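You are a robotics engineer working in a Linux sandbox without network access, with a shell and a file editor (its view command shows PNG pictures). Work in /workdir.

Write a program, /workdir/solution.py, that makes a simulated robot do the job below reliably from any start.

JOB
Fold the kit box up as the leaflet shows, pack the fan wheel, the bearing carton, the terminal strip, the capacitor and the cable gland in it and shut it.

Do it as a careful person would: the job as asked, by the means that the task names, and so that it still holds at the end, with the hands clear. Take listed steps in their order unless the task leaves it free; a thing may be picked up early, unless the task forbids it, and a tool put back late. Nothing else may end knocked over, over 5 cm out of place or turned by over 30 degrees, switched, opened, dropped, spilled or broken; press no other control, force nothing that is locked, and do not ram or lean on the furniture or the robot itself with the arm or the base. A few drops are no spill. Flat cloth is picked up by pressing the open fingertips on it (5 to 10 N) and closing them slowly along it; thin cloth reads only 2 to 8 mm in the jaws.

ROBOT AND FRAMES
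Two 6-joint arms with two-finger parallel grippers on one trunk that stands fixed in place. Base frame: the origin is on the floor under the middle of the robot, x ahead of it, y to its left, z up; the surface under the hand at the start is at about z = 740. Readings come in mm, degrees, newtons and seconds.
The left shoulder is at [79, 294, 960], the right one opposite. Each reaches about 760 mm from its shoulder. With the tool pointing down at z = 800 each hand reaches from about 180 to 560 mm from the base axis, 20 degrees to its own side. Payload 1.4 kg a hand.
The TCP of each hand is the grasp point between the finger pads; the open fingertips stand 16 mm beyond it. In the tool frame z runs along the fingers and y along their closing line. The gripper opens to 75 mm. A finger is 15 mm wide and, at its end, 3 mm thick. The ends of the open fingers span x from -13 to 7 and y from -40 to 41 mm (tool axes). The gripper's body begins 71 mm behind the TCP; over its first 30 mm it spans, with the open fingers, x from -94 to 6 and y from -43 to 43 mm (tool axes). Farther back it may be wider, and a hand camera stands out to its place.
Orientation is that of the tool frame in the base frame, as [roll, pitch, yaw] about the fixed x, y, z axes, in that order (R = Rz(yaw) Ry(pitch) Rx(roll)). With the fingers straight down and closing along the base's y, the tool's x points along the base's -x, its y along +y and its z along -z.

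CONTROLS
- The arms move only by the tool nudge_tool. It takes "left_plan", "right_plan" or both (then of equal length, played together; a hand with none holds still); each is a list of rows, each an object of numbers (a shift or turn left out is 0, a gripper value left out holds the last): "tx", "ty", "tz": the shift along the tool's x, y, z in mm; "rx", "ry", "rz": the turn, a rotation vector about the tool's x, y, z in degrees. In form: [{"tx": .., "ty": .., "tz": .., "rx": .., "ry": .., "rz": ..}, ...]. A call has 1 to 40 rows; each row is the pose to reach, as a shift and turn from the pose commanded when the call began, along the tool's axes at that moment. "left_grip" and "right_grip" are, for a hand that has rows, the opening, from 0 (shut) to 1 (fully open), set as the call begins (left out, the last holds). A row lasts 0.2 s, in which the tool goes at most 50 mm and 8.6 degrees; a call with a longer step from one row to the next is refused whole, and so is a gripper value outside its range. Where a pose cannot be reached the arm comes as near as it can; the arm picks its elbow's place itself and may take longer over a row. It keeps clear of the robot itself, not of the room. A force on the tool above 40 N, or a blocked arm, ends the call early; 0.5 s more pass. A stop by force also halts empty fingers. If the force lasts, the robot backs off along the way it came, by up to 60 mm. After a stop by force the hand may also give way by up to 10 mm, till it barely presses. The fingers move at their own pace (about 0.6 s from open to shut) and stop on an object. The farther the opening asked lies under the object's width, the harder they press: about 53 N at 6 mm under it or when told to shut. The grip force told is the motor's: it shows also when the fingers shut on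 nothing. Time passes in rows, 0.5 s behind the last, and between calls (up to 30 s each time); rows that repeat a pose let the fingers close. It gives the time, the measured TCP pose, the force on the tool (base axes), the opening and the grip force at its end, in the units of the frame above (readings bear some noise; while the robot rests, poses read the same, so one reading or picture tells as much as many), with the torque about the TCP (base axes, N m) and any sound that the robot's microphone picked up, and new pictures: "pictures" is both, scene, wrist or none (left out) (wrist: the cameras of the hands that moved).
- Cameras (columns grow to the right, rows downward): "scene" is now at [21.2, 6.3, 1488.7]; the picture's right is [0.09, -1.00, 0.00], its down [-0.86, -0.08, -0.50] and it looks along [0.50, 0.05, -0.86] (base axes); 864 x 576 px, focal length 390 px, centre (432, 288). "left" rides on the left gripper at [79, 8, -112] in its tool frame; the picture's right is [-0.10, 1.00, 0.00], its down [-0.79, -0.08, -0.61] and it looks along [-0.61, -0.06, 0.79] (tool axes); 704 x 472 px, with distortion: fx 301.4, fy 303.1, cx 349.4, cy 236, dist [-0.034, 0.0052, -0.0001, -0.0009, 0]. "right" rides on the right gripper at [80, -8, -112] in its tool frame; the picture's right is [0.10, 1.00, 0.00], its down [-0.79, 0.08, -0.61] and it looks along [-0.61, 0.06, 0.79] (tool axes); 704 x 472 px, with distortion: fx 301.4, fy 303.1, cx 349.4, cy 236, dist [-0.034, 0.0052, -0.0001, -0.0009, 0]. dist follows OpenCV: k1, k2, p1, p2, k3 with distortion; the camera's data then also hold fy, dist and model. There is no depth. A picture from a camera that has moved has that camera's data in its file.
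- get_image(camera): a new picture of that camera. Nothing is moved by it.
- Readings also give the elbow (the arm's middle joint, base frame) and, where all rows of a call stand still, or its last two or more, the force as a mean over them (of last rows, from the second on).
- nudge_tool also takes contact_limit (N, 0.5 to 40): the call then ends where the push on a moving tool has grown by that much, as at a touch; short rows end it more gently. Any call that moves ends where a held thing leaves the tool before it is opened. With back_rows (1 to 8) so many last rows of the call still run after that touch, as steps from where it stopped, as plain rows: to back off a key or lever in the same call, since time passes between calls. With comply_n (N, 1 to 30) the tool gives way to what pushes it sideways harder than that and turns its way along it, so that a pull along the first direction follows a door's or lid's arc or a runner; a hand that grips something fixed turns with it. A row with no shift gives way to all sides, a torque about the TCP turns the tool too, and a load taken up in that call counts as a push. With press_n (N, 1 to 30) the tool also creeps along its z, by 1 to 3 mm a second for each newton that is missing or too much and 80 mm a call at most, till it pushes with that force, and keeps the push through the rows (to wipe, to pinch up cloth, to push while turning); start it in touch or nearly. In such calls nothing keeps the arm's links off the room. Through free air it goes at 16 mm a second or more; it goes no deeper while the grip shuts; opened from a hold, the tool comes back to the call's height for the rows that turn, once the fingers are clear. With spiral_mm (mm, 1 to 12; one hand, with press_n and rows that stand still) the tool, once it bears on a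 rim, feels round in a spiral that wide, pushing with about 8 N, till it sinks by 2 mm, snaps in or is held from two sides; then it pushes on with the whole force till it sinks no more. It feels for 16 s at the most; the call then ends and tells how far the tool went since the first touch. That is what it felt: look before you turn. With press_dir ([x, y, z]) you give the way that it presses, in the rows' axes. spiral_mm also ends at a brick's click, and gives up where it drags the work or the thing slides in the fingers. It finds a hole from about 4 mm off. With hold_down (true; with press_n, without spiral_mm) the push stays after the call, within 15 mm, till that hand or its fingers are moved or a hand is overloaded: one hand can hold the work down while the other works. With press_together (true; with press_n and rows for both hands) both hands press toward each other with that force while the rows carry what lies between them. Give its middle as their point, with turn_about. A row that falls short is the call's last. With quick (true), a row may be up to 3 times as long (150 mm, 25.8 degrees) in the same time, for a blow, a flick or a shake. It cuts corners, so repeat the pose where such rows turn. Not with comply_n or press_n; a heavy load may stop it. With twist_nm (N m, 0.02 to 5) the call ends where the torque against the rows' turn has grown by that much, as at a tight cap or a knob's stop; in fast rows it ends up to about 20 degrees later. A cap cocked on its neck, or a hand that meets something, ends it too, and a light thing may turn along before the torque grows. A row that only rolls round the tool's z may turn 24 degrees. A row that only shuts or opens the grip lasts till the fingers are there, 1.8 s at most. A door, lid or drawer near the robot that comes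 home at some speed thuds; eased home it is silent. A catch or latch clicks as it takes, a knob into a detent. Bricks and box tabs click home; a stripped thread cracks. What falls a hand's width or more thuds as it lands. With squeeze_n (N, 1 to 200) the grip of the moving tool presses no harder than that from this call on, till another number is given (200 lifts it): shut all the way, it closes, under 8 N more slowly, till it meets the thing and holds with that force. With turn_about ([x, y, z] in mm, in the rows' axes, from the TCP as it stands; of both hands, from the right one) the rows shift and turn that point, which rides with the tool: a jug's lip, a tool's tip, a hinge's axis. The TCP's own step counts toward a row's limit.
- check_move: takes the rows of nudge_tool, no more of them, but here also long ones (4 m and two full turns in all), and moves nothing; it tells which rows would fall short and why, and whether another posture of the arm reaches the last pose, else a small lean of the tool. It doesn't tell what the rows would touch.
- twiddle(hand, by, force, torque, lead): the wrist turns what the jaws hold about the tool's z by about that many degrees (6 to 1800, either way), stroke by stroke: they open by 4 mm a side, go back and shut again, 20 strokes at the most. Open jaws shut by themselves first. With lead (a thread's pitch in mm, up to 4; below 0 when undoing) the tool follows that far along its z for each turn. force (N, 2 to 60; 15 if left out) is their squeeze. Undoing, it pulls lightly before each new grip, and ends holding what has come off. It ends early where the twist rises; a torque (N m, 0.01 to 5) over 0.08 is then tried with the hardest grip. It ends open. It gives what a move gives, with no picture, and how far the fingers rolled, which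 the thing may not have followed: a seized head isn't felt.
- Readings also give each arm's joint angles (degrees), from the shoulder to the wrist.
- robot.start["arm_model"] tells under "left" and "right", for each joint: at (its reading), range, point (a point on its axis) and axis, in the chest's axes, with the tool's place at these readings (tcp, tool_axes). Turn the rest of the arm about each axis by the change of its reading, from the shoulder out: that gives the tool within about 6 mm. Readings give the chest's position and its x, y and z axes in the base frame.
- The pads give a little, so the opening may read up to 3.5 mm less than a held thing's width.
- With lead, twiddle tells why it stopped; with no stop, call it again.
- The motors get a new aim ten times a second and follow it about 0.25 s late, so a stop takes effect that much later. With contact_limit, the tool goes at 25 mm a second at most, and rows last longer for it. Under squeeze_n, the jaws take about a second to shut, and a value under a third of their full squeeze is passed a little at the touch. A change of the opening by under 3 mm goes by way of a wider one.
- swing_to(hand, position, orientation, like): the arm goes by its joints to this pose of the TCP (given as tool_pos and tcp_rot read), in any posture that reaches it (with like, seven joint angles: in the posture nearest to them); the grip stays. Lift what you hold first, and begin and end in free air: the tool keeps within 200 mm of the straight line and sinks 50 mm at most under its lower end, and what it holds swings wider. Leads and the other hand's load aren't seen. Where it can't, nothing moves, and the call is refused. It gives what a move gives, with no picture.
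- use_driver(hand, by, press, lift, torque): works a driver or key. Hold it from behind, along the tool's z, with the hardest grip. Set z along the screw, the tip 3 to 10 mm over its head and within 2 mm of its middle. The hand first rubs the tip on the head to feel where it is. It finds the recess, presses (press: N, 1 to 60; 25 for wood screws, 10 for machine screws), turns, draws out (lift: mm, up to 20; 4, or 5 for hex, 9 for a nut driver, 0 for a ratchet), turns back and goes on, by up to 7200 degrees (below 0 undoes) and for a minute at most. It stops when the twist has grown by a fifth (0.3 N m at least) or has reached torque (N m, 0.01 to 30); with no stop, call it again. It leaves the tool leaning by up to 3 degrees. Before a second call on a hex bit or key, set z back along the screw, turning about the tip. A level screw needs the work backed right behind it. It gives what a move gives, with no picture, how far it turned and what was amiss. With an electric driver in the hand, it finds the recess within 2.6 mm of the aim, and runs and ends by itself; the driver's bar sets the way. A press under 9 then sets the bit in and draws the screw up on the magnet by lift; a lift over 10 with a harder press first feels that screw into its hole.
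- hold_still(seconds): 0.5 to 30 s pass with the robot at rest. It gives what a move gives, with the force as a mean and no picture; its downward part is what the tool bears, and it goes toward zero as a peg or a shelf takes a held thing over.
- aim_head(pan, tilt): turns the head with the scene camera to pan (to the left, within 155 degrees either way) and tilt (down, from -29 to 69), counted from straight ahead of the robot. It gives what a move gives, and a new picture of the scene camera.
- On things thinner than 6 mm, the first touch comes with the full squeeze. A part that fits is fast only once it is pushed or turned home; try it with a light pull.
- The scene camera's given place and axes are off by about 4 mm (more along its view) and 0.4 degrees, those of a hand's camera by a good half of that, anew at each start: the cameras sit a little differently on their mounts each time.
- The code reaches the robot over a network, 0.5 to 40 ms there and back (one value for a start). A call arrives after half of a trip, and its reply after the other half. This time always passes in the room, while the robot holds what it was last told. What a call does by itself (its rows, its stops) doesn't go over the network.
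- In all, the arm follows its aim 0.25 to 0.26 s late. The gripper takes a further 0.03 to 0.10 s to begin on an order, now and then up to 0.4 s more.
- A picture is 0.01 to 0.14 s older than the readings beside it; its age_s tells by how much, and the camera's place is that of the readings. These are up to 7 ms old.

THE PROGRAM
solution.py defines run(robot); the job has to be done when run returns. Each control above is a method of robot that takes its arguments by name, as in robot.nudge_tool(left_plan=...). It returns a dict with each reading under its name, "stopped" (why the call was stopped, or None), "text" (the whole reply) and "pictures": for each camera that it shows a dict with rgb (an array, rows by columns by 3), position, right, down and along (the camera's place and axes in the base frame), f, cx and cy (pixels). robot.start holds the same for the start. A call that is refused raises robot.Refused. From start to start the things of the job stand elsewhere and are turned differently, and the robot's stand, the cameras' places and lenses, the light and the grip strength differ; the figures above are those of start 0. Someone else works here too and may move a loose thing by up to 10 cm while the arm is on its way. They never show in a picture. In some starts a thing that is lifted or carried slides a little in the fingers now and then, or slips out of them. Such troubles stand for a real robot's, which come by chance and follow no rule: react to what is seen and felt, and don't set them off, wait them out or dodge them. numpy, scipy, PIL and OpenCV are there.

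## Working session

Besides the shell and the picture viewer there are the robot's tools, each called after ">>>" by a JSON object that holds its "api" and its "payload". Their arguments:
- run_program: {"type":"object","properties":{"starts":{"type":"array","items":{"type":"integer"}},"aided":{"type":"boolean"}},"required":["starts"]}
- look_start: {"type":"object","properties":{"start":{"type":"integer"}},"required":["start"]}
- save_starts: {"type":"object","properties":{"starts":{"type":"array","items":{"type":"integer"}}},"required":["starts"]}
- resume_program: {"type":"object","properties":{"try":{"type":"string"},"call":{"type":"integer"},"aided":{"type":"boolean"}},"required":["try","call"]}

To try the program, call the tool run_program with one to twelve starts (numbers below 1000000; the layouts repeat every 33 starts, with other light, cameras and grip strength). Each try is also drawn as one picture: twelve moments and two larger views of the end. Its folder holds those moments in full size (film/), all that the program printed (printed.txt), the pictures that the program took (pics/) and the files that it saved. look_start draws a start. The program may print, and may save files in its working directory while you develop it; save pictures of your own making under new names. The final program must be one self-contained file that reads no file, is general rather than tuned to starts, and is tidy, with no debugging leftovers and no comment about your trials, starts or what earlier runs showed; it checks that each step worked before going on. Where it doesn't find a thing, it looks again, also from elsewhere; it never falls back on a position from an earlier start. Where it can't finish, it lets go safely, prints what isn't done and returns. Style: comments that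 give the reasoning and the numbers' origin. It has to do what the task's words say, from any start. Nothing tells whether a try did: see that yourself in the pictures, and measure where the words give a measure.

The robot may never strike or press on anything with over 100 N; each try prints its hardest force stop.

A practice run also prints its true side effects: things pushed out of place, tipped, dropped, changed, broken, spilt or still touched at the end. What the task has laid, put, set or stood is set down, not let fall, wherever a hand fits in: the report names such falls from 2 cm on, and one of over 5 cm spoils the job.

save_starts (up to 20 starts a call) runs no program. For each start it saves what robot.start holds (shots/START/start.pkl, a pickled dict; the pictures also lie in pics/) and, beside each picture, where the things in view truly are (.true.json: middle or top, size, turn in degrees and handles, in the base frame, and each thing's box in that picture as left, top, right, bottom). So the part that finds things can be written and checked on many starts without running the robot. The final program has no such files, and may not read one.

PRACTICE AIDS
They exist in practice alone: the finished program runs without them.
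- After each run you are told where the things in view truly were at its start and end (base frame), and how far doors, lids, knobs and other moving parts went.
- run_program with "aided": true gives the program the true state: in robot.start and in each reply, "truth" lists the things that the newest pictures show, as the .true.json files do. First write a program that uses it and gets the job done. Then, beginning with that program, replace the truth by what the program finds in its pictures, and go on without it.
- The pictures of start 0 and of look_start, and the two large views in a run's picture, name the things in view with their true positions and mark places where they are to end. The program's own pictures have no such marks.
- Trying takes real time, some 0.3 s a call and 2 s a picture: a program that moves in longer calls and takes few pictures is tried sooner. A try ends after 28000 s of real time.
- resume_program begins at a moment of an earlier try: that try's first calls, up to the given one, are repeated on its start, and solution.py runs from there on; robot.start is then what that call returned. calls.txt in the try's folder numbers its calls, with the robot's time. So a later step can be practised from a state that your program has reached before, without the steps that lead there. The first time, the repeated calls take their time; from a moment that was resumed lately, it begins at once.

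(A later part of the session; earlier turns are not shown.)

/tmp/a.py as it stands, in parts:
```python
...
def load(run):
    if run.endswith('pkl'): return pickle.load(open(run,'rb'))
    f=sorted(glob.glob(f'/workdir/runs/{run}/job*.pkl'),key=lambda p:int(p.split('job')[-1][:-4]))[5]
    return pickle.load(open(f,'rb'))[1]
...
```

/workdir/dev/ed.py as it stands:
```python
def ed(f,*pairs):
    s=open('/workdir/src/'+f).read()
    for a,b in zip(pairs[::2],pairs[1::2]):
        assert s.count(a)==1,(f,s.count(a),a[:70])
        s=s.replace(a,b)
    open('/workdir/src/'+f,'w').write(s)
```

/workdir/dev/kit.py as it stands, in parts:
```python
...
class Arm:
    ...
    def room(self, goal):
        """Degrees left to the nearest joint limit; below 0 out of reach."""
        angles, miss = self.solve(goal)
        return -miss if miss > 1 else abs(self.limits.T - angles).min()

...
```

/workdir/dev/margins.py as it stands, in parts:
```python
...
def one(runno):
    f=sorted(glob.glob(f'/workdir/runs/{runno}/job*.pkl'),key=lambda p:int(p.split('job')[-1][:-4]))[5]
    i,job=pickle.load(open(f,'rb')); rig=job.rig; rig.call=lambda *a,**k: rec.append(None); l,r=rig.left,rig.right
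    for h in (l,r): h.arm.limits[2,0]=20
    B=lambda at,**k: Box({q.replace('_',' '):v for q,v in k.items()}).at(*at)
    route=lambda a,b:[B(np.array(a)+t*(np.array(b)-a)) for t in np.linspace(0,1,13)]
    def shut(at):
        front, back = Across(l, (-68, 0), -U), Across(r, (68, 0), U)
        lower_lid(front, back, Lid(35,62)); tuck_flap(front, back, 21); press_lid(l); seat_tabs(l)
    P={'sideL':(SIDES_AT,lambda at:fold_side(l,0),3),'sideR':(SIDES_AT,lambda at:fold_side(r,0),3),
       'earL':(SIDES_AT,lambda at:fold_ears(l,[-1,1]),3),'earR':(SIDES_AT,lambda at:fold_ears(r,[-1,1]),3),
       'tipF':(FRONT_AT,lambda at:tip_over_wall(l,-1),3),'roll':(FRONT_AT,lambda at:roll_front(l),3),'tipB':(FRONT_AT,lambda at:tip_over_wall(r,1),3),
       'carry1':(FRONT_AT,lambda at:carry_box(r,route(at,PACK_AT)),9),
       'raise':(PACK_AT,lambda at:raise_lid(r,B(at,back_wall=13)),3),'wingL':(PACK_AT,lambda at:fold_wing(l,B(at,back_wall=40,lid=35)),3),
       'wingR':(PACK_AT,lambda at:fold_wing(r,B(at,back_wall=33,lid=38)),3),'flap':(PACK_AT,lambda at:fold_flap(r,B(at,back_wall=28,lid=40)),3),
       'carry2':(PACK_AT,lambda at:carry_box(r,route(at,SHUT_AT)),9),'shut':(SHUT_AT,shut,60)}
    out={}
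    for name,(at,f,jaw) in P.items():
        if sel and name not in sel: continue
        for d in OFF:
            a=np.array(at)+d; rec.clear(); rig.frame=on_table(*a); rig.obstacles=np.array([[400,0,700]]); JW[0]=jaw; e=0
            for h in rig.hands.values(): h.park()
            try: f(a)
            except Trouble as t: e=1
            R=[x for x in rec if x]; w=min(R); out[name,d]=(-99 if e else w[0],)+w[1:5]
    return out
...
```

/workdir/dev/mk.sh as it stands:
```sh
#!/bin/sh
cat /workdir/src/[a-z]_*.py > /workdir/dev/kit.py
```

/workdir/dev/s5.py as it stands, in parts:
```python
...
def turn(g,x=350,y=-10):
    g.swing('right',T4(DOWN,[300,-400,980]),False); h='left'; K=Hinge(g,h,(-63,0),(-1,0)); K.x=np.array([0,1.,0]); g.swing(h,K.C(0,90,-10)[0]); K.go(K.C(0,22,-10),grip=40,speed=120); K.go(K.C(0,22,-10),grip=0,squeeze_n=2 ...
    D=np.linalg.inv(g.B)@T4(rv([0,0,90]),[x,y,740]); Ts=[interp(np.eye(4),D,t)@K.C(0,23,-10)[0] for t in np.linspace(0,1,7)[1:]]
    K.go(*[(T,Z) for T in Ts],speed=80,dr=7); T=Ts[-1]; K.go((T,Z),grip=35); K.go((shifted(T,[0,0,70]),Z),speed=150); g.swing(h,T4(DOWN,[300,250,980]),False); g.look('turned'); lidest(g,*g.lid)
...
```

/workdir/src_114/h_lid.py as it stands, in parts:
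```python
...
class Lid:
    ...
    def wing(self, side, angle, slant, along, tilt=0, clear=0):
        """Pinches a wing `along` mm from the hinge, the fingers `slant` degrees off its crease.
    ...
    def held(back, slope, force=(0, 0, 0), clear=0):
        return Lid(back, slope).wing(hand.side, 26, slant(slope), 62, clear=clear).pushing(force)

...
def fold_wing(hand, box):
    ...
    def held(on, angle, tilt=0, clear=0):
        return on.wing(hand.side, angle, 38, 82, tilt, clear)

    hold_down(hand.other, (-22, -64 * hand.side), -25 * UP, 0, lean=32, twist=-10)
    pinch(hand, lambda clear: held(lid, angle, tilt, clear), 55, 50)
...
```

```bash
cd /workdir && export OMP_NUM_THREADS=1; python - <<'EOF'
import sys; sys.path.insert(0,'dev')
from ed import ed
ed('h_lid.py','''        return on.wing(hand.side, angle, 38, 82, tilt, clear)

''','''        return on.wing(hand.side, angle, slant, 82, tilt, clear)

    # The least slant at which the arm gets to the wing leaves the wrist the most room to turn.
    for slant in range(38, 54, 2):
        if hand.arm.room(box.frame @ held(lid, angle, tilt, 55).frame) > 0:
            break
''')
EOF
sh dev/mk.sh; mkdir -p runs_x/114_start188; python - <<'EOF'
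import re
s=open('/workdir/dev/margins.py').read()
s=s.replace("""    f=sorted(glob.glob(f'/workdir/runs/{runno}/job*.pkl'),key=lambda p:int(p.split('job')[-1][:-4]))[5]
    i,job=pickle.load(open(f,'rb')); rig""","""    fs=sorted(glob.glob(f'/workdir/runs/{runno}/job*.pkl'),key=lambda p:int(p.split('job')[-1][:-4]))
    job=pickle.load(open(fs[5],'rb'))[1] if fs else pickle.load(open(f'/tmp/{runno}.pkl','rb')); rig""").replace("back_wall=33,lid=38","back_wall=32,lid=33,right_wing=10")
open('/workdir/dev/margins.py','w').write(s)
EOF
rmdir -p runs_x/114_start188; time python dev/margins.py 114_start188,112_start122,104_start56,104_start62 raise,wingL,wingR,flap,carry2 "[(0,0,0),(20,0,0),(36,0,0),(50,0,0),(36,15,6),(36,-15,-6),(36,15,-6),(36,-15,6)]"; time python dev/margins.py 114_start188,112_start122 sideL,sideR,earL,earR,tipF,roll,tipB,carry1,shut "[(4,0,0),(20,0,0),(4,15,6),(4,-15,-6),(4,15,-6),(4,-15,6)]"
```

```text
[(0, 0, 0), (20, 0, 0), (36, 0, 0), (50, 0, 0), (36, 15, 6), (36, -15, -6), (36, 15, -6), (36, -15, 6)]
raise     26/27 r2   25/26 r4   24/25 r4   23/24 r4    9/12 r2   24/25 r3   22/22 r3   -1/0  r2 ('raise_lid', 1551)
wingL      9/10 l5   12/13 l5   14/15 l5   15/16 l5    8/9  l5   15/18 l3   13/17 l3    4/5  l5 ('fold_wing', 1577)
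wingR      5/6  r3    1/2  r3    2/4  r3    2/4  r3    1/5  r3    4/5  r3    2/2  r5    1/2  r3 ('fold_wing', 1572)
flap      21/23 r3   18/19 r3   17/18 r3   17/18 r3   19/20 r3   15/16 r3   18/19 r3   16/17 r3 ('fold_flap', 1594)
carry2    32/33 r3   32/33 r3   32/33 r3   32/33 r3   32/33 r3   32/33 r3   32/33 r3   32/33 r3 ('carry_box', 1612)
[(4, 0, 0), (20, 0, 0), (4, 15, 6), (4, -15, -6), (4, 15, -6), (4, -15, 6)]
sideL     29/30 l3   27/27 l3   31/31 l3   27/28 l3   32/33 l3   27/27 l3 ('start_side', 1309)
sideR     25/26 r3   23/24 r3   24/24 r3   27/28 r3   23/23 r3   28/29 r3 ('start_side', 1309)
earL       3/3  l5    3/3  l5    3/3  l5    2/3  l3    3/3  l5    3/3  l5 ('fold_ear', 1380)
earR       3/3  r5    3/3  r3    2/2  r3    3/3  r5    3/3  r5    3/3  r5 ('fold_ear', 1380)
tipF      23/24 r3   22/23 r3   24/24 r3   22/23 r3   18/18 r3   28/28 r3 ('tip_over_wall', 1421)
roll      27/27 l3   24/25 l3   29/30 l3   24/24 l3   27/27 l3   27/27 l3 ('seat_tabs', 1436)
tipB      22/23 l3   21/22 l3   22/22 l3   23/23 l3   28/28 l3   16/16 l3 ('tip_over_wall', 1421)
carry1    28/29 r3   26/27 r3   28/29 r3   29/30 r3   23/24 r3   33/34 r3 ('carry_box', 1605)
shut      17/17 l3   14/14 l3    7/8  r3   13/14 l3   18/18 l3    0/0  r3 ('together', 1636)
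real	0m16.031s
user	0m26.953s
sys	0m0.096s

real	0m14.963s
user	0m27.757s
sys	0m0.091s
```

```bash
cd /workdir && sh dev/mk.sh && python dev/lint.py && cp dev/kit.py solution.py && rm -rf src_115 && cp -r src src_115
```

```text
attrs never read set()
```

>>> {"api": "run_program", "payload": {"starts": [221,254,152,153,156,157,158,159,160,161,163,164]}}

```text
start 221: the program ran to its end; ended at 793 s after 481 calls; force stops 0; side effects: none; picture: runs/116_start221/film.png
truly, at the start (base frame, mm): kit box middle [440.0, -118.0, 741.0], turned -111.0 degrees; fan wheel middle [702.0, -385.0, 749.0], turned -123.0 degrees; kit box inside top [441.0, -118.0, 743.0], turned -111.0 degrees; bearing carton middle [393.0, 163.0, 748.0], turned 145.0 degrees; terminal strip middle [484.0, 90.0, 751.0], turned 81.0 degrees; capacitor middle [533.0, 191.0, 749.0], turned 174.0 degrees; cable gland middle [404.0, -322.0, 751.0], turned 166.0 degrees; kit box right front ear middle [305.0, -209.0, 741.0], turned to -0.0 degrees (shut 90.0, open 0.0); kit box right side middle [391.0, -243.0, 741.0], turned to 0.0 degrees (shut 90.0, open 0.0); kit box right back ear middle [474.0, -275.0, 741.0], turned to 0.0 degrees (shut 90.0, open 0.0)
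truly, at the end (base frame, mm): kit box middle [427.0, 0.0, 741.0], turned -179.0 degrees; fan wheel middle [363.0, 7.0, 752.0], turned -132.0 degrees; kit box inside top [427.0, -1.0, 743.0], turned -179.0 degrees; bearing carton middle [420.0, 18.0, 751.0], turned -1.0 degrees; capacitor middle [479.0, -27.0, 752.0], turned 1.0 degrees
truly, parts that move: kit box right front ear turns from 90 (shut) to 0 (open) degrees: -0 at the start, -29.4 to 143.1 on the way, 89.6 at the end; kit box right side turns from 90 (shut) to 0 (open) degrees: 0 at the start, 0 to 147 on the way, 89.6 at the end; kit box right back ear turns from 90 (shut) to 0 (open) degrees: 0 at the start, -29.4 to 155.9 on the way, 89.4 at the end; kit box right lid wing turns from 90 (shut) to 0 (open) degrees: 0 at the start, 0 to 140.6 on the way, 87.6 at the end; kit box left front ear turns from 90 (shut) to 0 (open) degrees: -0 at the start, -27.9 to 144.6 on the way, 89.6 at the end; kit box left side turns from 90 (shut) to 0 (open) degrees: 0 at the start, 0 to 146.4 on the way, 89.6 at the end; kit box inner wall turns from 90 (shut) to 0 (open) degrees: -0 at the start, -0 to 111.2 on the way, 100.2 at the end; kit box wall top turns from 90 (shut) to 0 (open) degrees: -0 at the start, -0 to 97.7 on the way, 78.7 at the end
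The box is folded, packed and shut.

start 254: the program ran to its end; ended at 807 s after 490 calls; force stops 0; side effects: none; picture: runs/116_start254/film.png
truly, at the start (base frame, mm): kit box middle [440.0, -118.0, 741.0], turned -111.0 degrees; fan wheel middle [702.0, -385.0, 749.0], turned -123.0 degrees; kit box inside top [441.0, -118.0, 743.0], turned -111.0 degrees; bearing carton middle [393.0, 163.0, 748.0], turned 145.0 degrees; terminal strip middle [484.0, 90.0, 751.0], turned 81.0 degrees; capacitor middle [533.0, 191.0, 749.0], turned 174.0 degrees; cable gland middle [404.0, -322.0, 751.0], turned 166.0 degrees; kit box right front ear middle [305.0, -209.0, 741.0], turned to -0.0 degrees (shut 90.0, open 0.0); kit box right side middle [391.0, -243.0, 741.0], turned to 0.0 degrees (shut 90.0, open 0.0); kit box right back ear middle [474.0, -275.0, 741.0], turned to 0.0 degrees (shut 90.0, open 0.0)
truly, at the end (base frame, mm): kit box middle [427.0, -1.0, 741.0], turned 178.0 degrees; kit box inside top [427.0, -2.0, 743.0], turned 178.0 degrees; bearing carton middle [425.0, 14.0, 751.0], turned -1.0 degrees; terminal strip middle [484.0, 19.0, 754.0], turned -2.0 degrees; cable gland middle [417.0, -39.0, 754.0], turned 156.0 degrees
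truly, parts that move: kit box right front ear turns from 90 (shut) to 0 (open) degrees: -0 at the start, -30.2 to 143.4 on the way, 89.6 at the end; kit box right side turns from 90 (shut) to 0 (open) degrees: 0 at the start, 0 to 147.2 on the way, 89.8 at the end; kit box right back ear turns from 90 (shut) to 0 (open) degrees: 0 at the start, -30.2 to 151.1 on the way, 89.4 at the end; kit box right lid wing turns from 90 (shut) to 0 (open) degrees: 0 at the start, -0.6 to 142.8 on the way, 87.6 at the end; kit box left front ear turns from 90 (shut) to 0 (open) degrees: -0 at the start, -18.5 to 143.7 on the way, 89.6 at the end; kit box left side turns from 90 (shut) to 0 (open) degrees: 0 at the start, 0 to 142.7 on the way, 89.1 at the end; kit box inner wall turns from 90 (shut) to 0 (open) degrees: -0 at the start, -0 to 111.6 on the way, 97.4 at the end; kit box wall top turns from 90 (shut) to 0 (open) degrees: -0 at the start, -0 to 97.5 on the way, 81.6 at the end
The box is folded, packed and shut.

start 152: the program ran to its end; ended at 824 s after 483 calls; force stops 0; side effects: none; picture: runs/116_start152/film.png
truly, at the start (base frame, mm): kit box middle [376.0, -138.0, 741.0], turned 83.0 degrees; fan wheel middle [538.0, -432.0, 749.0], turned -179.0 degrees; kit box inside top [375.0, -138.0, 743.0], turned 83.0 degrees; bearing carton middle [505.0, 50.0, 748.0], turned 66.0 degrees; terminal strip middle [451.0, 313.0, 751.0], turned -83.0 degrees; capacitor middle [426.0, 201.0, 749.0], turned -159.0 degrees; cable gland middle [258.0, -371.0, 751.0], turned 99.0 degrees; kit box left side middle [360.0, -271.0, 741.0], turned to 0.0 degrees (shut 90.0, open 0.0); kit box back wall middle [288.0, -127.0, 741.0], turned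 to -0.0 degrees (shut 90.0, open 0.0); kit box left back ear middle [272.0, -260.0, 741.0], turned to 0.0 degrees (shut 90.0, open 0.0); kit box front wall middle [465.0, -149.0, 741.0], turned to -0.0 degrees (shut 90.0, open 0.0); kit box left front ear middle [451.0, -282.0, 741.0], turned to -0.0 degrees (shut 90.0, open 0.0); kit box lid middle [204.0, -117.0, 741.0], turned to -0.0 degrees (shut 90.0, open 0.0); kit box left lid wing middle [186.0, -239.0, 741.0], turned to 0.0 degrees (shut 90.0, open 0.0); kit box wall top middle [491.0, -152.0, 741.0], turned to 0.0 degrees (shut 90.0, open 0.0); kit box inner wall middle [516.0, -155.0, 741.0], turned to 0.0 degrees (shut 90.0, open 0.0)
truly, at the end (base frame, mm): kit box middle [369.0, -9.0, 741.0], turned -179.0 degrees; fan wheel middle [303.0, -2.0, 752.0], turned -89.0 degrees; kit box inside top [369.0, -11.0, 743.0], turned -179.0 degrees; bearing carton middle [363.0, 7.0, 751.0], turned 0.0 degrees; capacitor middle [420.0, -32.0, 752.0], turned 1.0 degrees; cable gland middle [362.0, -44.0, 754.0], turned 166.0 degrees
truly, parts that move: kit box left side turns from 90 (shut) to 0 (open) degrees: 0 at the start, 0 to 146.6 on the way, 89.6 at the end; kit box back wall turns from 90 (shut) to 0 (open) degrees: -0 at the start, -0.6 to 90.6 on the way, 88.2 at the end; kit box left back ear turns from 90 (shut) to 0 (open) degrees: 0 at the start, -27.9 to 152.5 on the way, 89.4 at the end; kit box front wall turns from 90 (shut) to 0 (open) degrees: -0 at the start, -0.1 to 91.9 on the way, 89.4 at the end; kit box left front ear turns from 90 (shut) to 0 (open) degrees: -0 at the start, -27.9 to 142.7 on the way, 89.6 at the end; kit box lid turns from 90 (shut) to 0 (open) degrees: -0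 at the start, -0.2 to 94.9 on the way, 94.9 at the end; kit box left lid wing turns from 90 (shut) to 0 (open) degrees: 0 at the start, 0 to 144.5 on the way, 87.6 at the end; kit box wall top turns from 90 (shut) to 0 (open) degrees: 0 at the start, -0.3 to 97.6 on the way, 83.7 at the end
The box is folded, packed and shut.

start 153: the program ran to its end; ended at 756 s after 457 calls; force stops 0; side effects: none; picture: runs/116_start153/film.png
truly, at the start (base frame, mm): kit box middle [324.0, -2.0, 741.0], turned -81.0 degrees; fan wheel middle [307.0, -311.0, 749.0], turned 71.0 degrees; kit box inside top [326.0, -2.0, 743.0], turned -81.0 degrees; bearing carton middle [261.0, 240.0, 748.0], turned -170.0 degrees; terminal strip middle [446.0, 263.0, 751.0], turned -51.0 degrees; capacitor middle [332.0, 380.0, 749.0], turned -91.0 degrees; cable gland middle [476.0, -187.0, 751.0], turned -19.0 degrees; kit box front wall middle [236.0, -16.0, 741.0], turned to -0.0 degrees (shut 90.0, open 0.0); kit box wall top middle [211.0, -20.0, 741.0], turned to -0.0 degrees (shut 90.0, open 0.0); kit box right front ear middle [254.0, -149.0, 741.0], turned to -0.0 degrees (shut 90.0, open 0.0); kit box inner wall middle [186.0, -24.0, 741.0], turned to -0.0 degrees (shut 90.0, open 0.0); kit box right side middle [345.0, -135.0, 741.0], turned to 0.0 degrees (shut 90.0, open 0.0); kit box left side middle [304.0, 130.0, 741.0], turned to 0.0 degrees (shut 90.0, open 0.0); kit box back wall middle [413.0, 12.0, 741.0], turned to -0.0 degrees (shut 90.0, open 0.0); kit box right back ear middle [433.0, -121.0, 741.0], turned to 0.0 degrees (shut 90.0, open 0.0); kit box left front ear middle [213.0, 116.0, 741.0], turned to -0.0 degrees (shut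 90.0, open 0.0)
truly, at the end (base frame, mm): kit box middle [381.0, 9.0, 741.0], turned -178.0 degrees; kit box inside top [381.0, 7.0, 743.0], turned -178.0 degrees; bearing carton middle [375.0, 25.0, 751.0], turned 92.0 degrees; terminal strip middle [437.0, 30.0, 754.0], turned -179.0 degrees; cable gland middle [372.0, -28.0, 754.0], turned -21.0 degrees
truly, parts that move: kit box front wall turns from 90 (shut) to 0 (open) degrees: -0 at the start, -0.1 to 91.4 on the way, 89.4 at the end; kit box wall top turns from 90 (shut) to 0 (open) degrees: -0 at the start, -0 to 97.6 on the way, 81.3 at the end; kit box right front ear turns from 90 (shut) to 0 (open) degrees: -0 at the start, -26.8 to 148.1 on the way, 89.6 at the end; kit box inner wall turns from 90 (shut) to 0 (open) degrees: -0 at the start, -0 to 113.1 on the way, 97.7 at the end; kit box right side turns from 90 (shut) to 0 (open) degrees: 0 at the start, 0 to 145.7 on the way, 89.6 at the end; kit box left side turns from 90 (shut) to 0 (open) degrees: 0 at the start, 0 to 145.8 on the way, 89.3 at the end; kit box back wall turns from 90 (shut) to 0 (open) degrees: -0 at the start, -0.6 to 90.6 on the way, 87.4 at the end; kit box right back ear turns from 90 (shut) to 0 (open) degrees: 0 at the start, -26.7 to 155.7 on the way, 89.4 at the end
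The box is folded, packed and shut.

start 156: the program ran to its end; ended at 767 s after 461 calls; force stops 0; side effects: none; picture: runs/116_start156/film.png
truly, at the start (base frame, mm): kit box middle [432.0, -49.0, 741.0], turned -102.0 degrees; fan wheel middle [413.0, -278.0, 749.0], turned 116.0 degrees; kit box inside top [434.0, -49.0, 743.0], turned -102.0 degrees; bearing carton middle [393.0, 166.0, 748.0], turned -161.0 degrees; terminal strip middle [513.0, 188.0, 751.0], turned -127.0 degrees; capacitor middle [420.0, 260.0, 749.0], turned -102.0 degrees; cable gland middle [552.0, -279.0, 751.0], turned 13.0 degrees; kit box right front ear middle [314.0, -161.0, 741.0], turned to -0.0 degrees (shut 90.0, open 0.0); kit box wall top middle [319.0, -25.0, 741.0], turned to -0.0 degrees (shut 90.0, open 0.0); kit box front wall middle [345.0, -30.0, 741.0], turned to -0.0 degrees (shut 90.0, open 0.0); kit box inner wall middle [295.0, -19.0, 741.0], turned to -0.0 degrees (shut 90.0, open 0.0); kit box right side middle [404.0, -180.0, 741.0], turned to 0.0 degrees (shut 90.0, open 0.0); kit box right back ear middle [490.0, -199.0, 741.0], turned to 0.0 degrees (shut 90.0, open 0.0); kit box back wall middle [519.0, -68.0, 741.0], turned to -0.0 degrees (shut 90.0, open 0.0); kit box left front ear middle [371.0, 101.0, 741.0], turned to -0.0 degrees (shut 90.0, open 0.0); kit box left side middle [460.0, 82.0, 741.0], turned to 0.0 degrees (shut 90.0, open 0.0)
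truly, at the end (base frame, mm): kit box middle [380.0, -5.0, 741.0], turned 179.0 degrees; kit box inside top [380.0, -7.0, 743.0], turned 179.0 degrees; bearing carton middle [377.0, 9.0, 751.0], turned -2.0 degrees; terminal strip middle [431.0, 12.0, 754.0], turned -2.0 degrees; capacitor middle [432.0, -41.0, 752.0], turned -1.0 degrees
truly, parts that move: kit box right front ear turns from 90 (shut) to 0 (open) degrees: -0 at the start, -29.6 to 144.6 on the way, 89.6 at the end; kit box wall top turns from 90 (shut) to 0 (open) degrees: -0 at the start, -0 to 97.9 on the way, 84.2 at the end; kit box front wall turns from 90 (shut) to 0 (open) degrees: -0 at the start, -0.1 to 91.5 on the way, 89.4 at the end; kit box inner wall turns from 90 (shut) to 0 (open) degrees: -0 at the start, -0 to 111.1 on the way, 94.8 at the end; kit box right side turns from 90 (shut) to 0 (open) degrees: 0 at the start, 0 to 147.1 on the way, 89.4 at the end; kit box right back ear turns from 90 (shut) to 0 (open) degrees: 0 at the start, -29.6 to 151.3 on the way, 89.3 at the end; kit box back wall turns from 90 (shut) to 0 (open) degrees: -0 at the start, -0.7 to 90.6 on the way, 87.5 at the end; kit box left front ear turns from 90 (shut) to 0 (open) degrees: -0 at the start, -28.6 to 145.3 on the way, 89.6 at the end
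The box is folded, packed and shut.

start 157: the program ran to its end; ended at 798 s after 471 calls; force stops 0; side effects: none; picture: runs/116_start157/film.png
truly, at the start (base frame, mm): kit box middle [362.0, -146.0, 741.0], turned -108.0 degrees; fan wheel middle [384.0, -498.0, 749.0], turned -6.0 degrees; kit box inside top [364.0, -146.0, 743.0], turned -108.0 degrees; bearing carton middle [383.0, 243.0, 748.0], turned -66.0 degrees; terminal strip middle [423.0, 46.0, 751.0], turned -92.0 degrees; capacitor middle [278.0, 97.0, 749.0], turned -98.0 degrees; cable gland middle [290.0, -385.0, 751.0], turned -75.0 degrees; kit box right side middle [321.0, -274.0, 741.0], turned to 0.0 degrees (shut 90.0, open 0.0); kit box right front ear middle [234.0, -245.0, 741.0], turned to -0.0 degrees (shut 90.0, open 0.0); kit box right back ear middle [405.0, -301.0, 741.0], turned to 0.0 degrees (shut 90.0, open 0.0); kit box front wall middle [277.0, -119.0, 741.0], turned to -0.0 degrees (shut 90.0, open 0.0); kit box wall top middle [252.0, -111.0, 741.0], turned to -0.0 degrees (shut 90.0, open 0.0); kit box back wall middle [447.0, -173.0, 741.0], turned to -0.0 degrees (shut 90.0, open 0.0); kit box inner wall middle [228.0, -103.0, 741.0], turned to -0.0 degrees (shut 90.0, open 0.0); kit box right lid wing middle [492.0, -318.0, 741.0], turned to 0.0 degrees (shut 90.0, open 0.0); kit box lid middle [527.0, -199.0, 741.0], turned to -0.0 degrees (shut 90.0, open 0.0)
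truly, at the end (base frame, mm): kit box middle [368.0, 0.0, 741.0], turned 178.0 degrees; fan wheel middle [304.0, 10.0, 752.0], turned 23.0 degrees; kit box inside top [368.0, -1.0, 743.0], turned 178.0 degrees; cable gland middle [357.0, -34.0, 754.0], turned -46.0 degrees
truly, parts that move: kit box right side turns from 90 (shut) to 0 (open) degrees: 0 at the start, 0 to 145.9 on the way, 89.8 at the end; kit box right front ear turns from 90 (shut) to 0 (open) degrees: -0 at the start, -27.2 to 146.2 on the way, 89.6 at the end; kit box right back ear turns from 90 (shut) to 0 (open) degrees: 0 at the start, -27.2 to 154.8 on the way, 89.3 at the end; kit box front wall turns from 90 (shut) to 0 (open) degrees: -0 at the start, -0.1 to 91.6 on the way, 89.4 at the end; kit box wall top turns from 90 (shut) to 0 (open) degrees: -0 at the start, -0 to 97.7 on the way, 84.9 at the end; kit box back wall turns from 90 (shut) to 0 (open) degrees: -0 at the start, -0.8 to 90.6 on the way, 87.4 at the end; kit box inner wall turns from 90 (shut) to 0 (open) degrees: -0 at the start, -0 to 111 on the way, 94.2 at the end; kit box right lid wing turns from 90 (shut) to 0 (open) degrees: 0 at the start, 0 to 146.2 on the way, 87.6 at the end
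packing the bearing carton: stopped in row 9 (left hand): the held thing left the tool; the commanded pose is now the measured one; looking again
packing the terminal strip: the terminal strip is not in the fingers; looking again
The box is folded, packed and shut.

start 158: the program ran to its end; ended at 811 s after 489 calls; force stops 0; side effects: none; picture: runs/116_start158/film.png
truly, at the start (base frame, mm): kit box middle [466.0, -18.0, 741.0], turned -74.0 degrees; fan wheel middle [532.0, -219.0, 749.0], turned 82.0 degrees; kit box inside top [467.0, -18.0, 743.0], turned -74.0 degrees; bearing carton middle [300.0, 209.0, 748.0], turned -75.0 degrees; terminal strip middle [469.0, 200.0, 751.0], turned 104.0 degrees; capacitor middle [538.0, 335.0, 749.0], turned -156.0 degrees; cable gland middle [645.0, -217.0, 751.0], turned 67.0 degrees; kit box right front ear middle [413.0, -172.0, 741.0], turned to -0.0 degrees (shut 90.0, open 0.0); kit box right side middle [502.0, -148.0, 741.0], turned to 0.0 degrees (shut 90.0, open 0.0)
truly, at the end (base frame, mm): kit box middle [363.0, 6.0, 741.0], turned -180.0 degrees; kit box inside top [363.0, 5.0, 743.0], turned -180.0 degrees; terminal strip middle [421.0, 28.0, 754.0], turned 1.0 degrees
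truly, parts that move: kit box right front ear turns from 90 (shut) to 0 (open) degrees: -0 at the start, -30.6 to 143.4 on the way, 89.6 at the end; kit box right side turns from 90 (shut) to 0 (open) degrees: 0 at the start, 0 to 147.2 on the way, 89.7 at the end; kit box left front ear turns from 90 (shut) to 0 (open) degrees: -0 at the start, -23.6 to 142.7 on the way, 89.6 at the end; kit box left side turns from 90 (shut) to 0 (open) degrees: 0 at the start, 0 to 144.6 on the way, 89.8 at the end; kit box left back ear turns from 90 (shut) to 0 (open) degrees: 0 at the start, -23.6 to 155.3 on the way, 89.5 at the end; kit box front wall turns from 90 (shut) to 0 (open) degrees: -0 at the start, -0.1 to 91.8 on the way, 89.4 at the end; kit box wall top turns from 90 (shut) to 0 (open) degrees: -0 at the start, -0 to 97.3 on the way, 80.4 at the end; kit box inner wall turns from 90 (shut) to 0 (open) degrees: -0 at the start, -0 to 112.7 on the way, 98.6 at the end
The box is folded, packed and shut.

start 159: the program ran to its end; ended at 763 s after 450 calls; force stops 0; side effects: none; picture: runs/116_start159/film.png
truly, at the start (base frame, mm): kit box middle [392.0, -26.0, 741.0], turned -115.0 degrees; fan wheel middle [271.0, -344.0, 749.0], turned 172.0 degrees; kit box inside top [393.0, -27.0, 743.0], turned -115.0 degrees; bearing carton middle [297.0, 205.0, 748.0], turned 85.0 degrees; terminal strip middle [352.0, 290.0, 751.0], turned 153.0 degrees; capacitor middle [514.0, 213.0, 749.0], turned -144.0 degrees; cable gland middle [403.0, -315.0, 751.0], turned 123.0 degrees; kit box right side middle [334.0, -148.0, 741.0], turned to 0.0 degrees (shut 90.0, open 0.0); kit box right front ear middle [252.0, -108.0, 741.0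], turned to -0.0 degrees (shut 90.0, open 0.0); kit box right back ear middle [415.0, -185.0, 741.0], turned to 0.0 degrees (shut 90.0, open 0.0); kit box front wall middle [311.0, 12.0, 741.0], turned to -0.0 degrees (shut 90.0, open 0.0); kit box wall top middle [288.0, 23.0, 741.0], turned to -0.0 degrees (shut 90.0, open 0.0); kit box inner wall middle [265.0, 34.0, 741.0], turned to -0.0 degrees (shut 90.0, open 0.0); kit box back wall middle [472.0, -64.0, 741.0], turned to -0.0 degrees (shut 90.0, open 0.0); kit box right lid wing middle [498.0, -213.0, 741.0], turned to 0.0 degrees (shut 90.0, open 0.0); kit box lid middle [548.0, -100.0, 741.0], turned to -0.0 degrees (shut 90.0, open 0.0)
truly, at the end (base frame, mm): kit box middle [370.0, -5.0, 741.0], turned 178.0 degrees; kit box inside top [370.0, -7.0, 743.0], turned 178.0 degrees; bearing carton middle [367.0, 12.0, 751.0], turned -91.0 degrees; capacitor middle [424.0, -34.0, 752.0], turned -1.0 degrees; cable gland middle [358.0, -40.0, 754.0], turned 115.0 degrees
truly, parts that move: kit box right side turns from 90 (shut) to 0 (open) degrees: 0 at the start, 0 to 146.6 on the way, 89.6 at the end; kit box right front ear turns from 90 (shut) to 0 (open) degrees: -0 at the start, -27.9 to 144.9 on the way, 89.6 at the end; kit box right back ear turns from 90 (shut) to 0 (open) degrees: 0 at the start, -27.9 to 153.6 on the way, 89.5 at the end; kit box front wall turns from 90 (shut) to 0 (open) degrees: -0 at the start, -0 to 91.9 on the way, 89.4 at the end; kit box wall top turns from 90 (shut) to 0 (open) degrees: -0 at the start, -0 to 97.5 on the way, 82.5 at the end; kit box inner wall turns from 90 (shut) to 0 (open) degrees: -0 at the start, -0 to 110.4 on the way, 96.6 at the end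; kit box back wall turns from 90 (shut) to 0 (open) degrees: -0 at the start, -0.6 to 90.6 on the way, 88.7 at the end; kit box right lid wing turns from 90 (shut) to 0 (open) degrees: 0 at the start, 0 to 146.1 on the way, 87.6 at the end
The box is folded, packed and shut.

start 160: the program ran to its end; ended at 799 s after 478 calls; force stops 0; side effects: none; picture: runs/116_start160/film.png
truly, at the start (base frame, mm): kit box middle [442.0, 11.0, 741.0], turned -45.0 degrees; fan wheel middle [422.0, -229.0, 749.0], turned -82.0 degrees; kit box inside top [443.0, 12.0, 743.0], turned -45.0 degrees; bearing carton middle [539.0, 335.0, 748.0], turned 174.0 degrees; terminal strip middle [453.0, 417.0, 751.0], turned -113.0 degrees; capacitor middle [372.0, 269.0, 749.0], turned -15.0 degrees; cable gland middle [285.0, -214.0, 751.0], turned 85.0 degrees; kit box inner wall middle [342.0, -88.0, 741.0], turned to -0.0 degrees (shut 90.0, open 0.0); kit box wall top middle [360.0, -70.0, 741.0], turned to -0.0 degrees (shut 90.0, open 0.0); kit box left front ear middle [282.0, 41.0, 741.0], turned to -0.0 degrees (shut 90.0, open 0.0); kit box left back ear middle [410.0, 168.0, 741.0], turned to 0.0 degrees (shut 90.0, open 0.0); kit box front wall middle [378.0, -52.0, 741.0], turned to -0.0 degrees (shut 90.0, open 0.0); kit box left lid wing middle [479.0, 223.0, 741.0], turned to 0.0 degrees (shut 90.0, open 0.0); kit box left side middle [347.0, 106.0, 741.0], turned to 0.0 degrees (shut 90.0, open 0.0); kit box right front ear middle [471.0, -149.0, 741.0], turned to -0.0 degrees (shut 90.0, open 0.0); kit box back wall middle [505.0, 74.0, 741.0], turned to -0.0 degrees (shut 90.0, open 0.0)
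truly, at the end (base frame, mm): kit box middle [375.0, 7.0, 741.0], turned 179.0 degrees; fan wheel middle [314.0, 13.0, 752.0], turned -30.0 degrees; kit box inside top [375.0, 6.0, 743.0], turned 179.0 degrees; capacitor middle [420.0, -24.0, 752.0], turned 179.0 degrees
truly, parts that move: kit box inner wall turns from 90 (shut) to 0 (open) degrees: -0 at the start, -0 to 111 on the way, 94.8 at the end; kit box wall top turns from 90 (shut) to 0 (open) degrees: -0 at the start, -0 to 97.8 on the way, 85.7 at the end; kit box left front ear turns from 90 (shut) to 0 (open) degrees: -0 at the start, -29.3 to 148.6 on the way, 89.6 at the end; kit box left back ear turns from 90 (shut) to 0 (open) degrees: 0 at the start, -29.2 to 171.6 on the way, 89.4 at the end; kit box front wall turns from 90 (shut) to 0 (open) degrees: -0 at the start, -0.1 to 91.9 on the way, 89.4 at the end; kit box left lid wing turns from 90 (shut) to 0 (open) degrees: 0 at the start, 0 to 144.5 on the way, 87.6 at the end; kit box left side turns from 90 (shut) to 0 (open) degrees: 0 at the start, 0 to 147 on the way, 89.8 at the end; kit box right front ear turns from 90 (shut) to 0 (open) degrees: -0 at the start, -27.9 to 142.7 on the way, 89.6 at the end
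packing the fan wheel: the fan wheel is not in the fingers; looking again
packing the fan wheel: stopped in row 15 (right hand): the held thing left the tool; the commanded pose is now the measured one; looking again
The box is folded, packed and shut.

start 161: the program ran to its end; ended at 766 s after 470 calls; force stops 0; side effects: none; picture: runs/116_start161/film.png
truly, at the start (base frame, mm): kit box middle [472.0, 4.0, 741.0], turned -67.0 degrees; fan wheel middle [605.0, -213.0, 749.0], turned -41.0 degrees; kit box inside top [473.0, 5.0, 743.0], turned -67.0 degrees; bearing carton middle [563.0, 271.0, 748.0], turned -74.0 degrees; terminal strip middle [450.0, 233.0, 751.0], turned 74.0 degrees; capacitor middle [635.0, 277.0, 749.0], turned -20.0 degrees; cable gland middle [582.0, -288.0, 751.0], turned -49.0 degrees; kit box right front ear middle [439.0, -155.0, 741.0], turned to -0.0 degrees (shut 90.0, open 0.0)
truly, at the end (base frame, mm): kit box middle [425.0, -6.0, 741.0], turned 180.0 degrees; fan wheel middle [363.0, 0.0, 752.0], turned -26.0 degrees; kit box inside top [425.0, -8.0, 743.0], turned 180.0 degrees; bearing carton middle [419.0, 9.0, 751.0], turned -177.0 degrees; terminal strip middle [476.0, 15.0, 754.0], turned -2.0 degrees; capacitor middle [471.0, -35.0, 752.0], turned -180.0 degrees; cable gland middle [416.0, -43.0, 754.0], turned -52.0 degrees
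truly, parts that move: kit box right front ear turns from 90 (shut) to 0 (open) degrees: -0 at the start, -28.4 to 143.2 on the way, 89.6 at the end; kit box left side turns from 90 (shut) to 0 (open) degrees: 0 at the start, 0 to 146.8 on the way, 89 at the end; kit box left back ear turns from 90 (shut) to 0 (open) degrees: 0 at the start, -28.5 to 151.2 on the way, 89.3 at the end; kit box left front ear turns from 90 (shut) to 0 (open) degrees: -0 at the start, -28.6 to 144.1 on the way, 89.6 at the end; kit box front wall turns from 90 (shut) to 0 (open) degrees: -0 at the start, -0.1 to 92.3 on the way, 89.4 at the end; kit box left lid wing turns from 90 (shut) to 0 (open) degrees: 0 at the start, 0 to 145.8 on the way, 87.6 at the end; kit box wall top turns from 90 (shut) to 0 (open) degrees: -0 at the start, -0 to 97.5 on the way, 82.6 at the end; kit box inner wall turns from 90 (shut) to 0 (open) degrees: -0 at the start, -0 to 111.9 on the way, 96.5 at the end
The box is folded, packed and shut.

start 163: the program ran to its end; ended at 766 s after 463 calls; force stops 0; side effects: none; picture: runs/116_start163/film.png
truly, at the start (base frame, mm): kit box middle [321.0, -114.0, 741.0], turned -81.0 degrees; fan wheel middle [505.0, -285.0, 749.0], turned -178.0 degrees; kit box inside top [322.0, -114.0, 743.0], turned -81.0 degrees; bearing carton middle [355.0, 100.0, 748.0], turned -102.0 degrees; terminal strip middle [338.0, 278.0, 751.0], turned 125.0 degrees; capacitor middle [195.0, 96.0, 749.0], turned -115.0 degrees; cable gland middle [374.0, -393.0, 751.0], turned 42.0 degrees; kit box right side middle [343.0, -246.0, 741.0], turned to 0.0 degrees (shut 90.0, open 0.0); kit box left side middle [299.0, 18.0, 741.0], turned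 to 0.0 degrees (shut 90.0, open 0.0); kit box left back ear middle [386.0, 33.0, 741.0], turned to 0.0 degrees (shut 90.0, open 0.0); kit box right back ear middle [430.0, -232.0, 741.0], turned to 0.0 degrees (shut 90.0, open 0.0); kit box right front ear middle [252.0, -261.0, 741.0], turned to -0.0 degrees (shut 90.0, open 0.0); kit box front wall middle [233.0, -129.0, 741.0], turned to -0.0 degrees (shut 90.0, open 0.0); kit box back wall middle [409.0, -99.0, 741.0], turned to -0.0 degrees (shut 90.0, open 0.0); kit box wall top middle [207.0, -133.0, 741.0], turned to -0.0 degrees (shut 90.0, open 0.0); kit box left front ear middle [208.0, 3.0, 741.0], turned to -0.0 degrees (shut 90.0, open 0.0)
truly, at the end (base frame, mm): kit box middle [378.0, 10.0, 741.0], turned -179.0 degrees; kit box inside top [378.0, 8.0, 743.0], turned -179.0 degrees; bearing carton middle [374.0, 24.0, 751.0], turned -179.0 degrees; capacitor middle [428.0, -18.0, 752.0], turned 0.0 degrees
truly, parts that move: kit box right side turns from 90 (shut) to 0 (open) degrees: 0 at the start, 0 to 146.8 on the way, 89.5 at the end; kit box left side turns from 90 (shut) to 0 (open) degrees: 0 at the start, -0.1 to 146.6 on the way, 89 at the end; kit box left back ear turns from 90 (shut) to 0 (open) degrees: 0 at the start, -27.9 to 151.7 on the way, 89.4 at the end; kit box right back ear turns from 90 (shut) to 0 (open) degrees: 0 at the start, -28.4 to 152 on the way, 89.3 at the end; kit box right front ear turns from 90 (shut) to 0 (open) degrees: -0 at the start, -28.5 to 143.8 on the way, 89.6 at the end; kit box front wall turns from 90 (shut) to 0 (open) degrees: -0 at the start, -0 to 92.1 on the way, 89.4 at the end; kit box back wall turns from 90 (shut) to 0 (open)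 degrees: -0 at the start, -0.7 to 90.6 on the way, 87.7 at the end; kit box wall top turns from 90 (shut) to 0 (open) degrees: -0 at the start, -0 to 98.3 on the way, 82.5 at the end
The box is folded, packed and shut.

start 164: the program ran to its end; ended at 748 s after 437 calls; force stops 0; side effects: none; picture: runs/116_start164/film.png
truly, at the start (base frame, mm): kit box middle [448.0, -5.0, 741.0], turned -86.0 degrees; fan wheel middle [335.0, -360.0, 749.0], turned 58.0 degrees; kit box inside top [450.0, -4.0, 743.0], turned -86.0 degrees; bearing carton middle [487.0, 252.0, 748.0], turned 120.0 degrees; terminal strip middle [349.0, 205.0, 751.0], turned 168.0 degrees; capacitor middle [563.0, 269.0, 749.0], turned -128.0 degrees; cable gland middle [417.0, -332.0, 751.0], turned 133.0 degrees; kit box inner wall middle [308.0, -13.0, 741.0], turned to -0.0 degrees (shut 90.0, open 0.0); kit box wall top middle [333.0, -12.0, 741.0], turned to -0.0 degrees (shut 90.0, open 0.0); kit box right front ear middle [365.0, -144.0, 741.0], turned to -0.0 degrees (shut 90.0, open 0.0); kit box front wall middle [359.0, -10.0, 741.0], turned to -0.0 degrees (shut 90.0, open 0.0); kit box right side middle [456.0, -138.0, 741.0], turned to 0.0 degrees (shut 90.0, open 0.0); kit box left front ear middle [348.0, 124.0, 741.0], turned to -0.0 degrees (shut 90.0, open 0.0); kit box left side middle [440.0, 129.0, 741.0], turned to 0.0 degrees (shut 90.0, open 0.0); kit box right back ear middle [545.0, -133.0, 741.0], turned to 0.0 degrees (shut 90.0, open 0.0); kit box back wall middle [537.0, 1.0, 741.0], turned to -0.0 degrees (shut 90.0, open 0.0)
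truly, at the end (base frame, mm): kit box middle [367.0, 2.0, 741.0], turned 180.0 degrees; fan wheel middle [302.0, 8.0, 752.0], turned 57.0 degrees; kit box inside top [367.0, 0.0, 743.0], turned 180.0 degrees; terminal strip middle [420.0, 20.0, 754.0], turned 1.0 degrees; cable gland middle [356.0, -36.0, 754.0], turned 132.0 degrees
truly, parts that move: kit box inner wall turns from 90 (shut) to 0 (open) degrees: -0 at the start, -0 to 110.8 on the way, 95.3 at the end; kit box wall top turns from 90 (shut) to 0 (open) degrees: -0 at the start, -0 to 97.5 on the way, 83.7 at the end; kit box right front ear turns from 90 (shut) to 0 (open) degrees: -0 at the start, -25 to 143.1 on the way, 89.6 at the end; kit box front wall turns from 90 (shut) to 0 (open) degrees: -0 at the start, -0.1 to 92.2 on the way, 89.4 at the end; kit box right side turns from 90 (shut) to 0 (open) degrees: 0 at the start, 0 to 145 on the way, 89.6 at the end; kit box left front ear turns from 90 (shut) to 0 (open) degrees: -0 at the start, -28.6 to 144.2 on the way, 89.6 at the end; kit box left side turns from 90 (shut) to 0 (open) degrees: 0 at the start, 0 to 146.8 on the way, 89.8 at the end; kit box right back ear turns from 90 (shut) to 0 (open) degrees: 0 at the start, -25 to 155.3 on the way, 89.3 at the end
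The box is folded, packed and shut.
```

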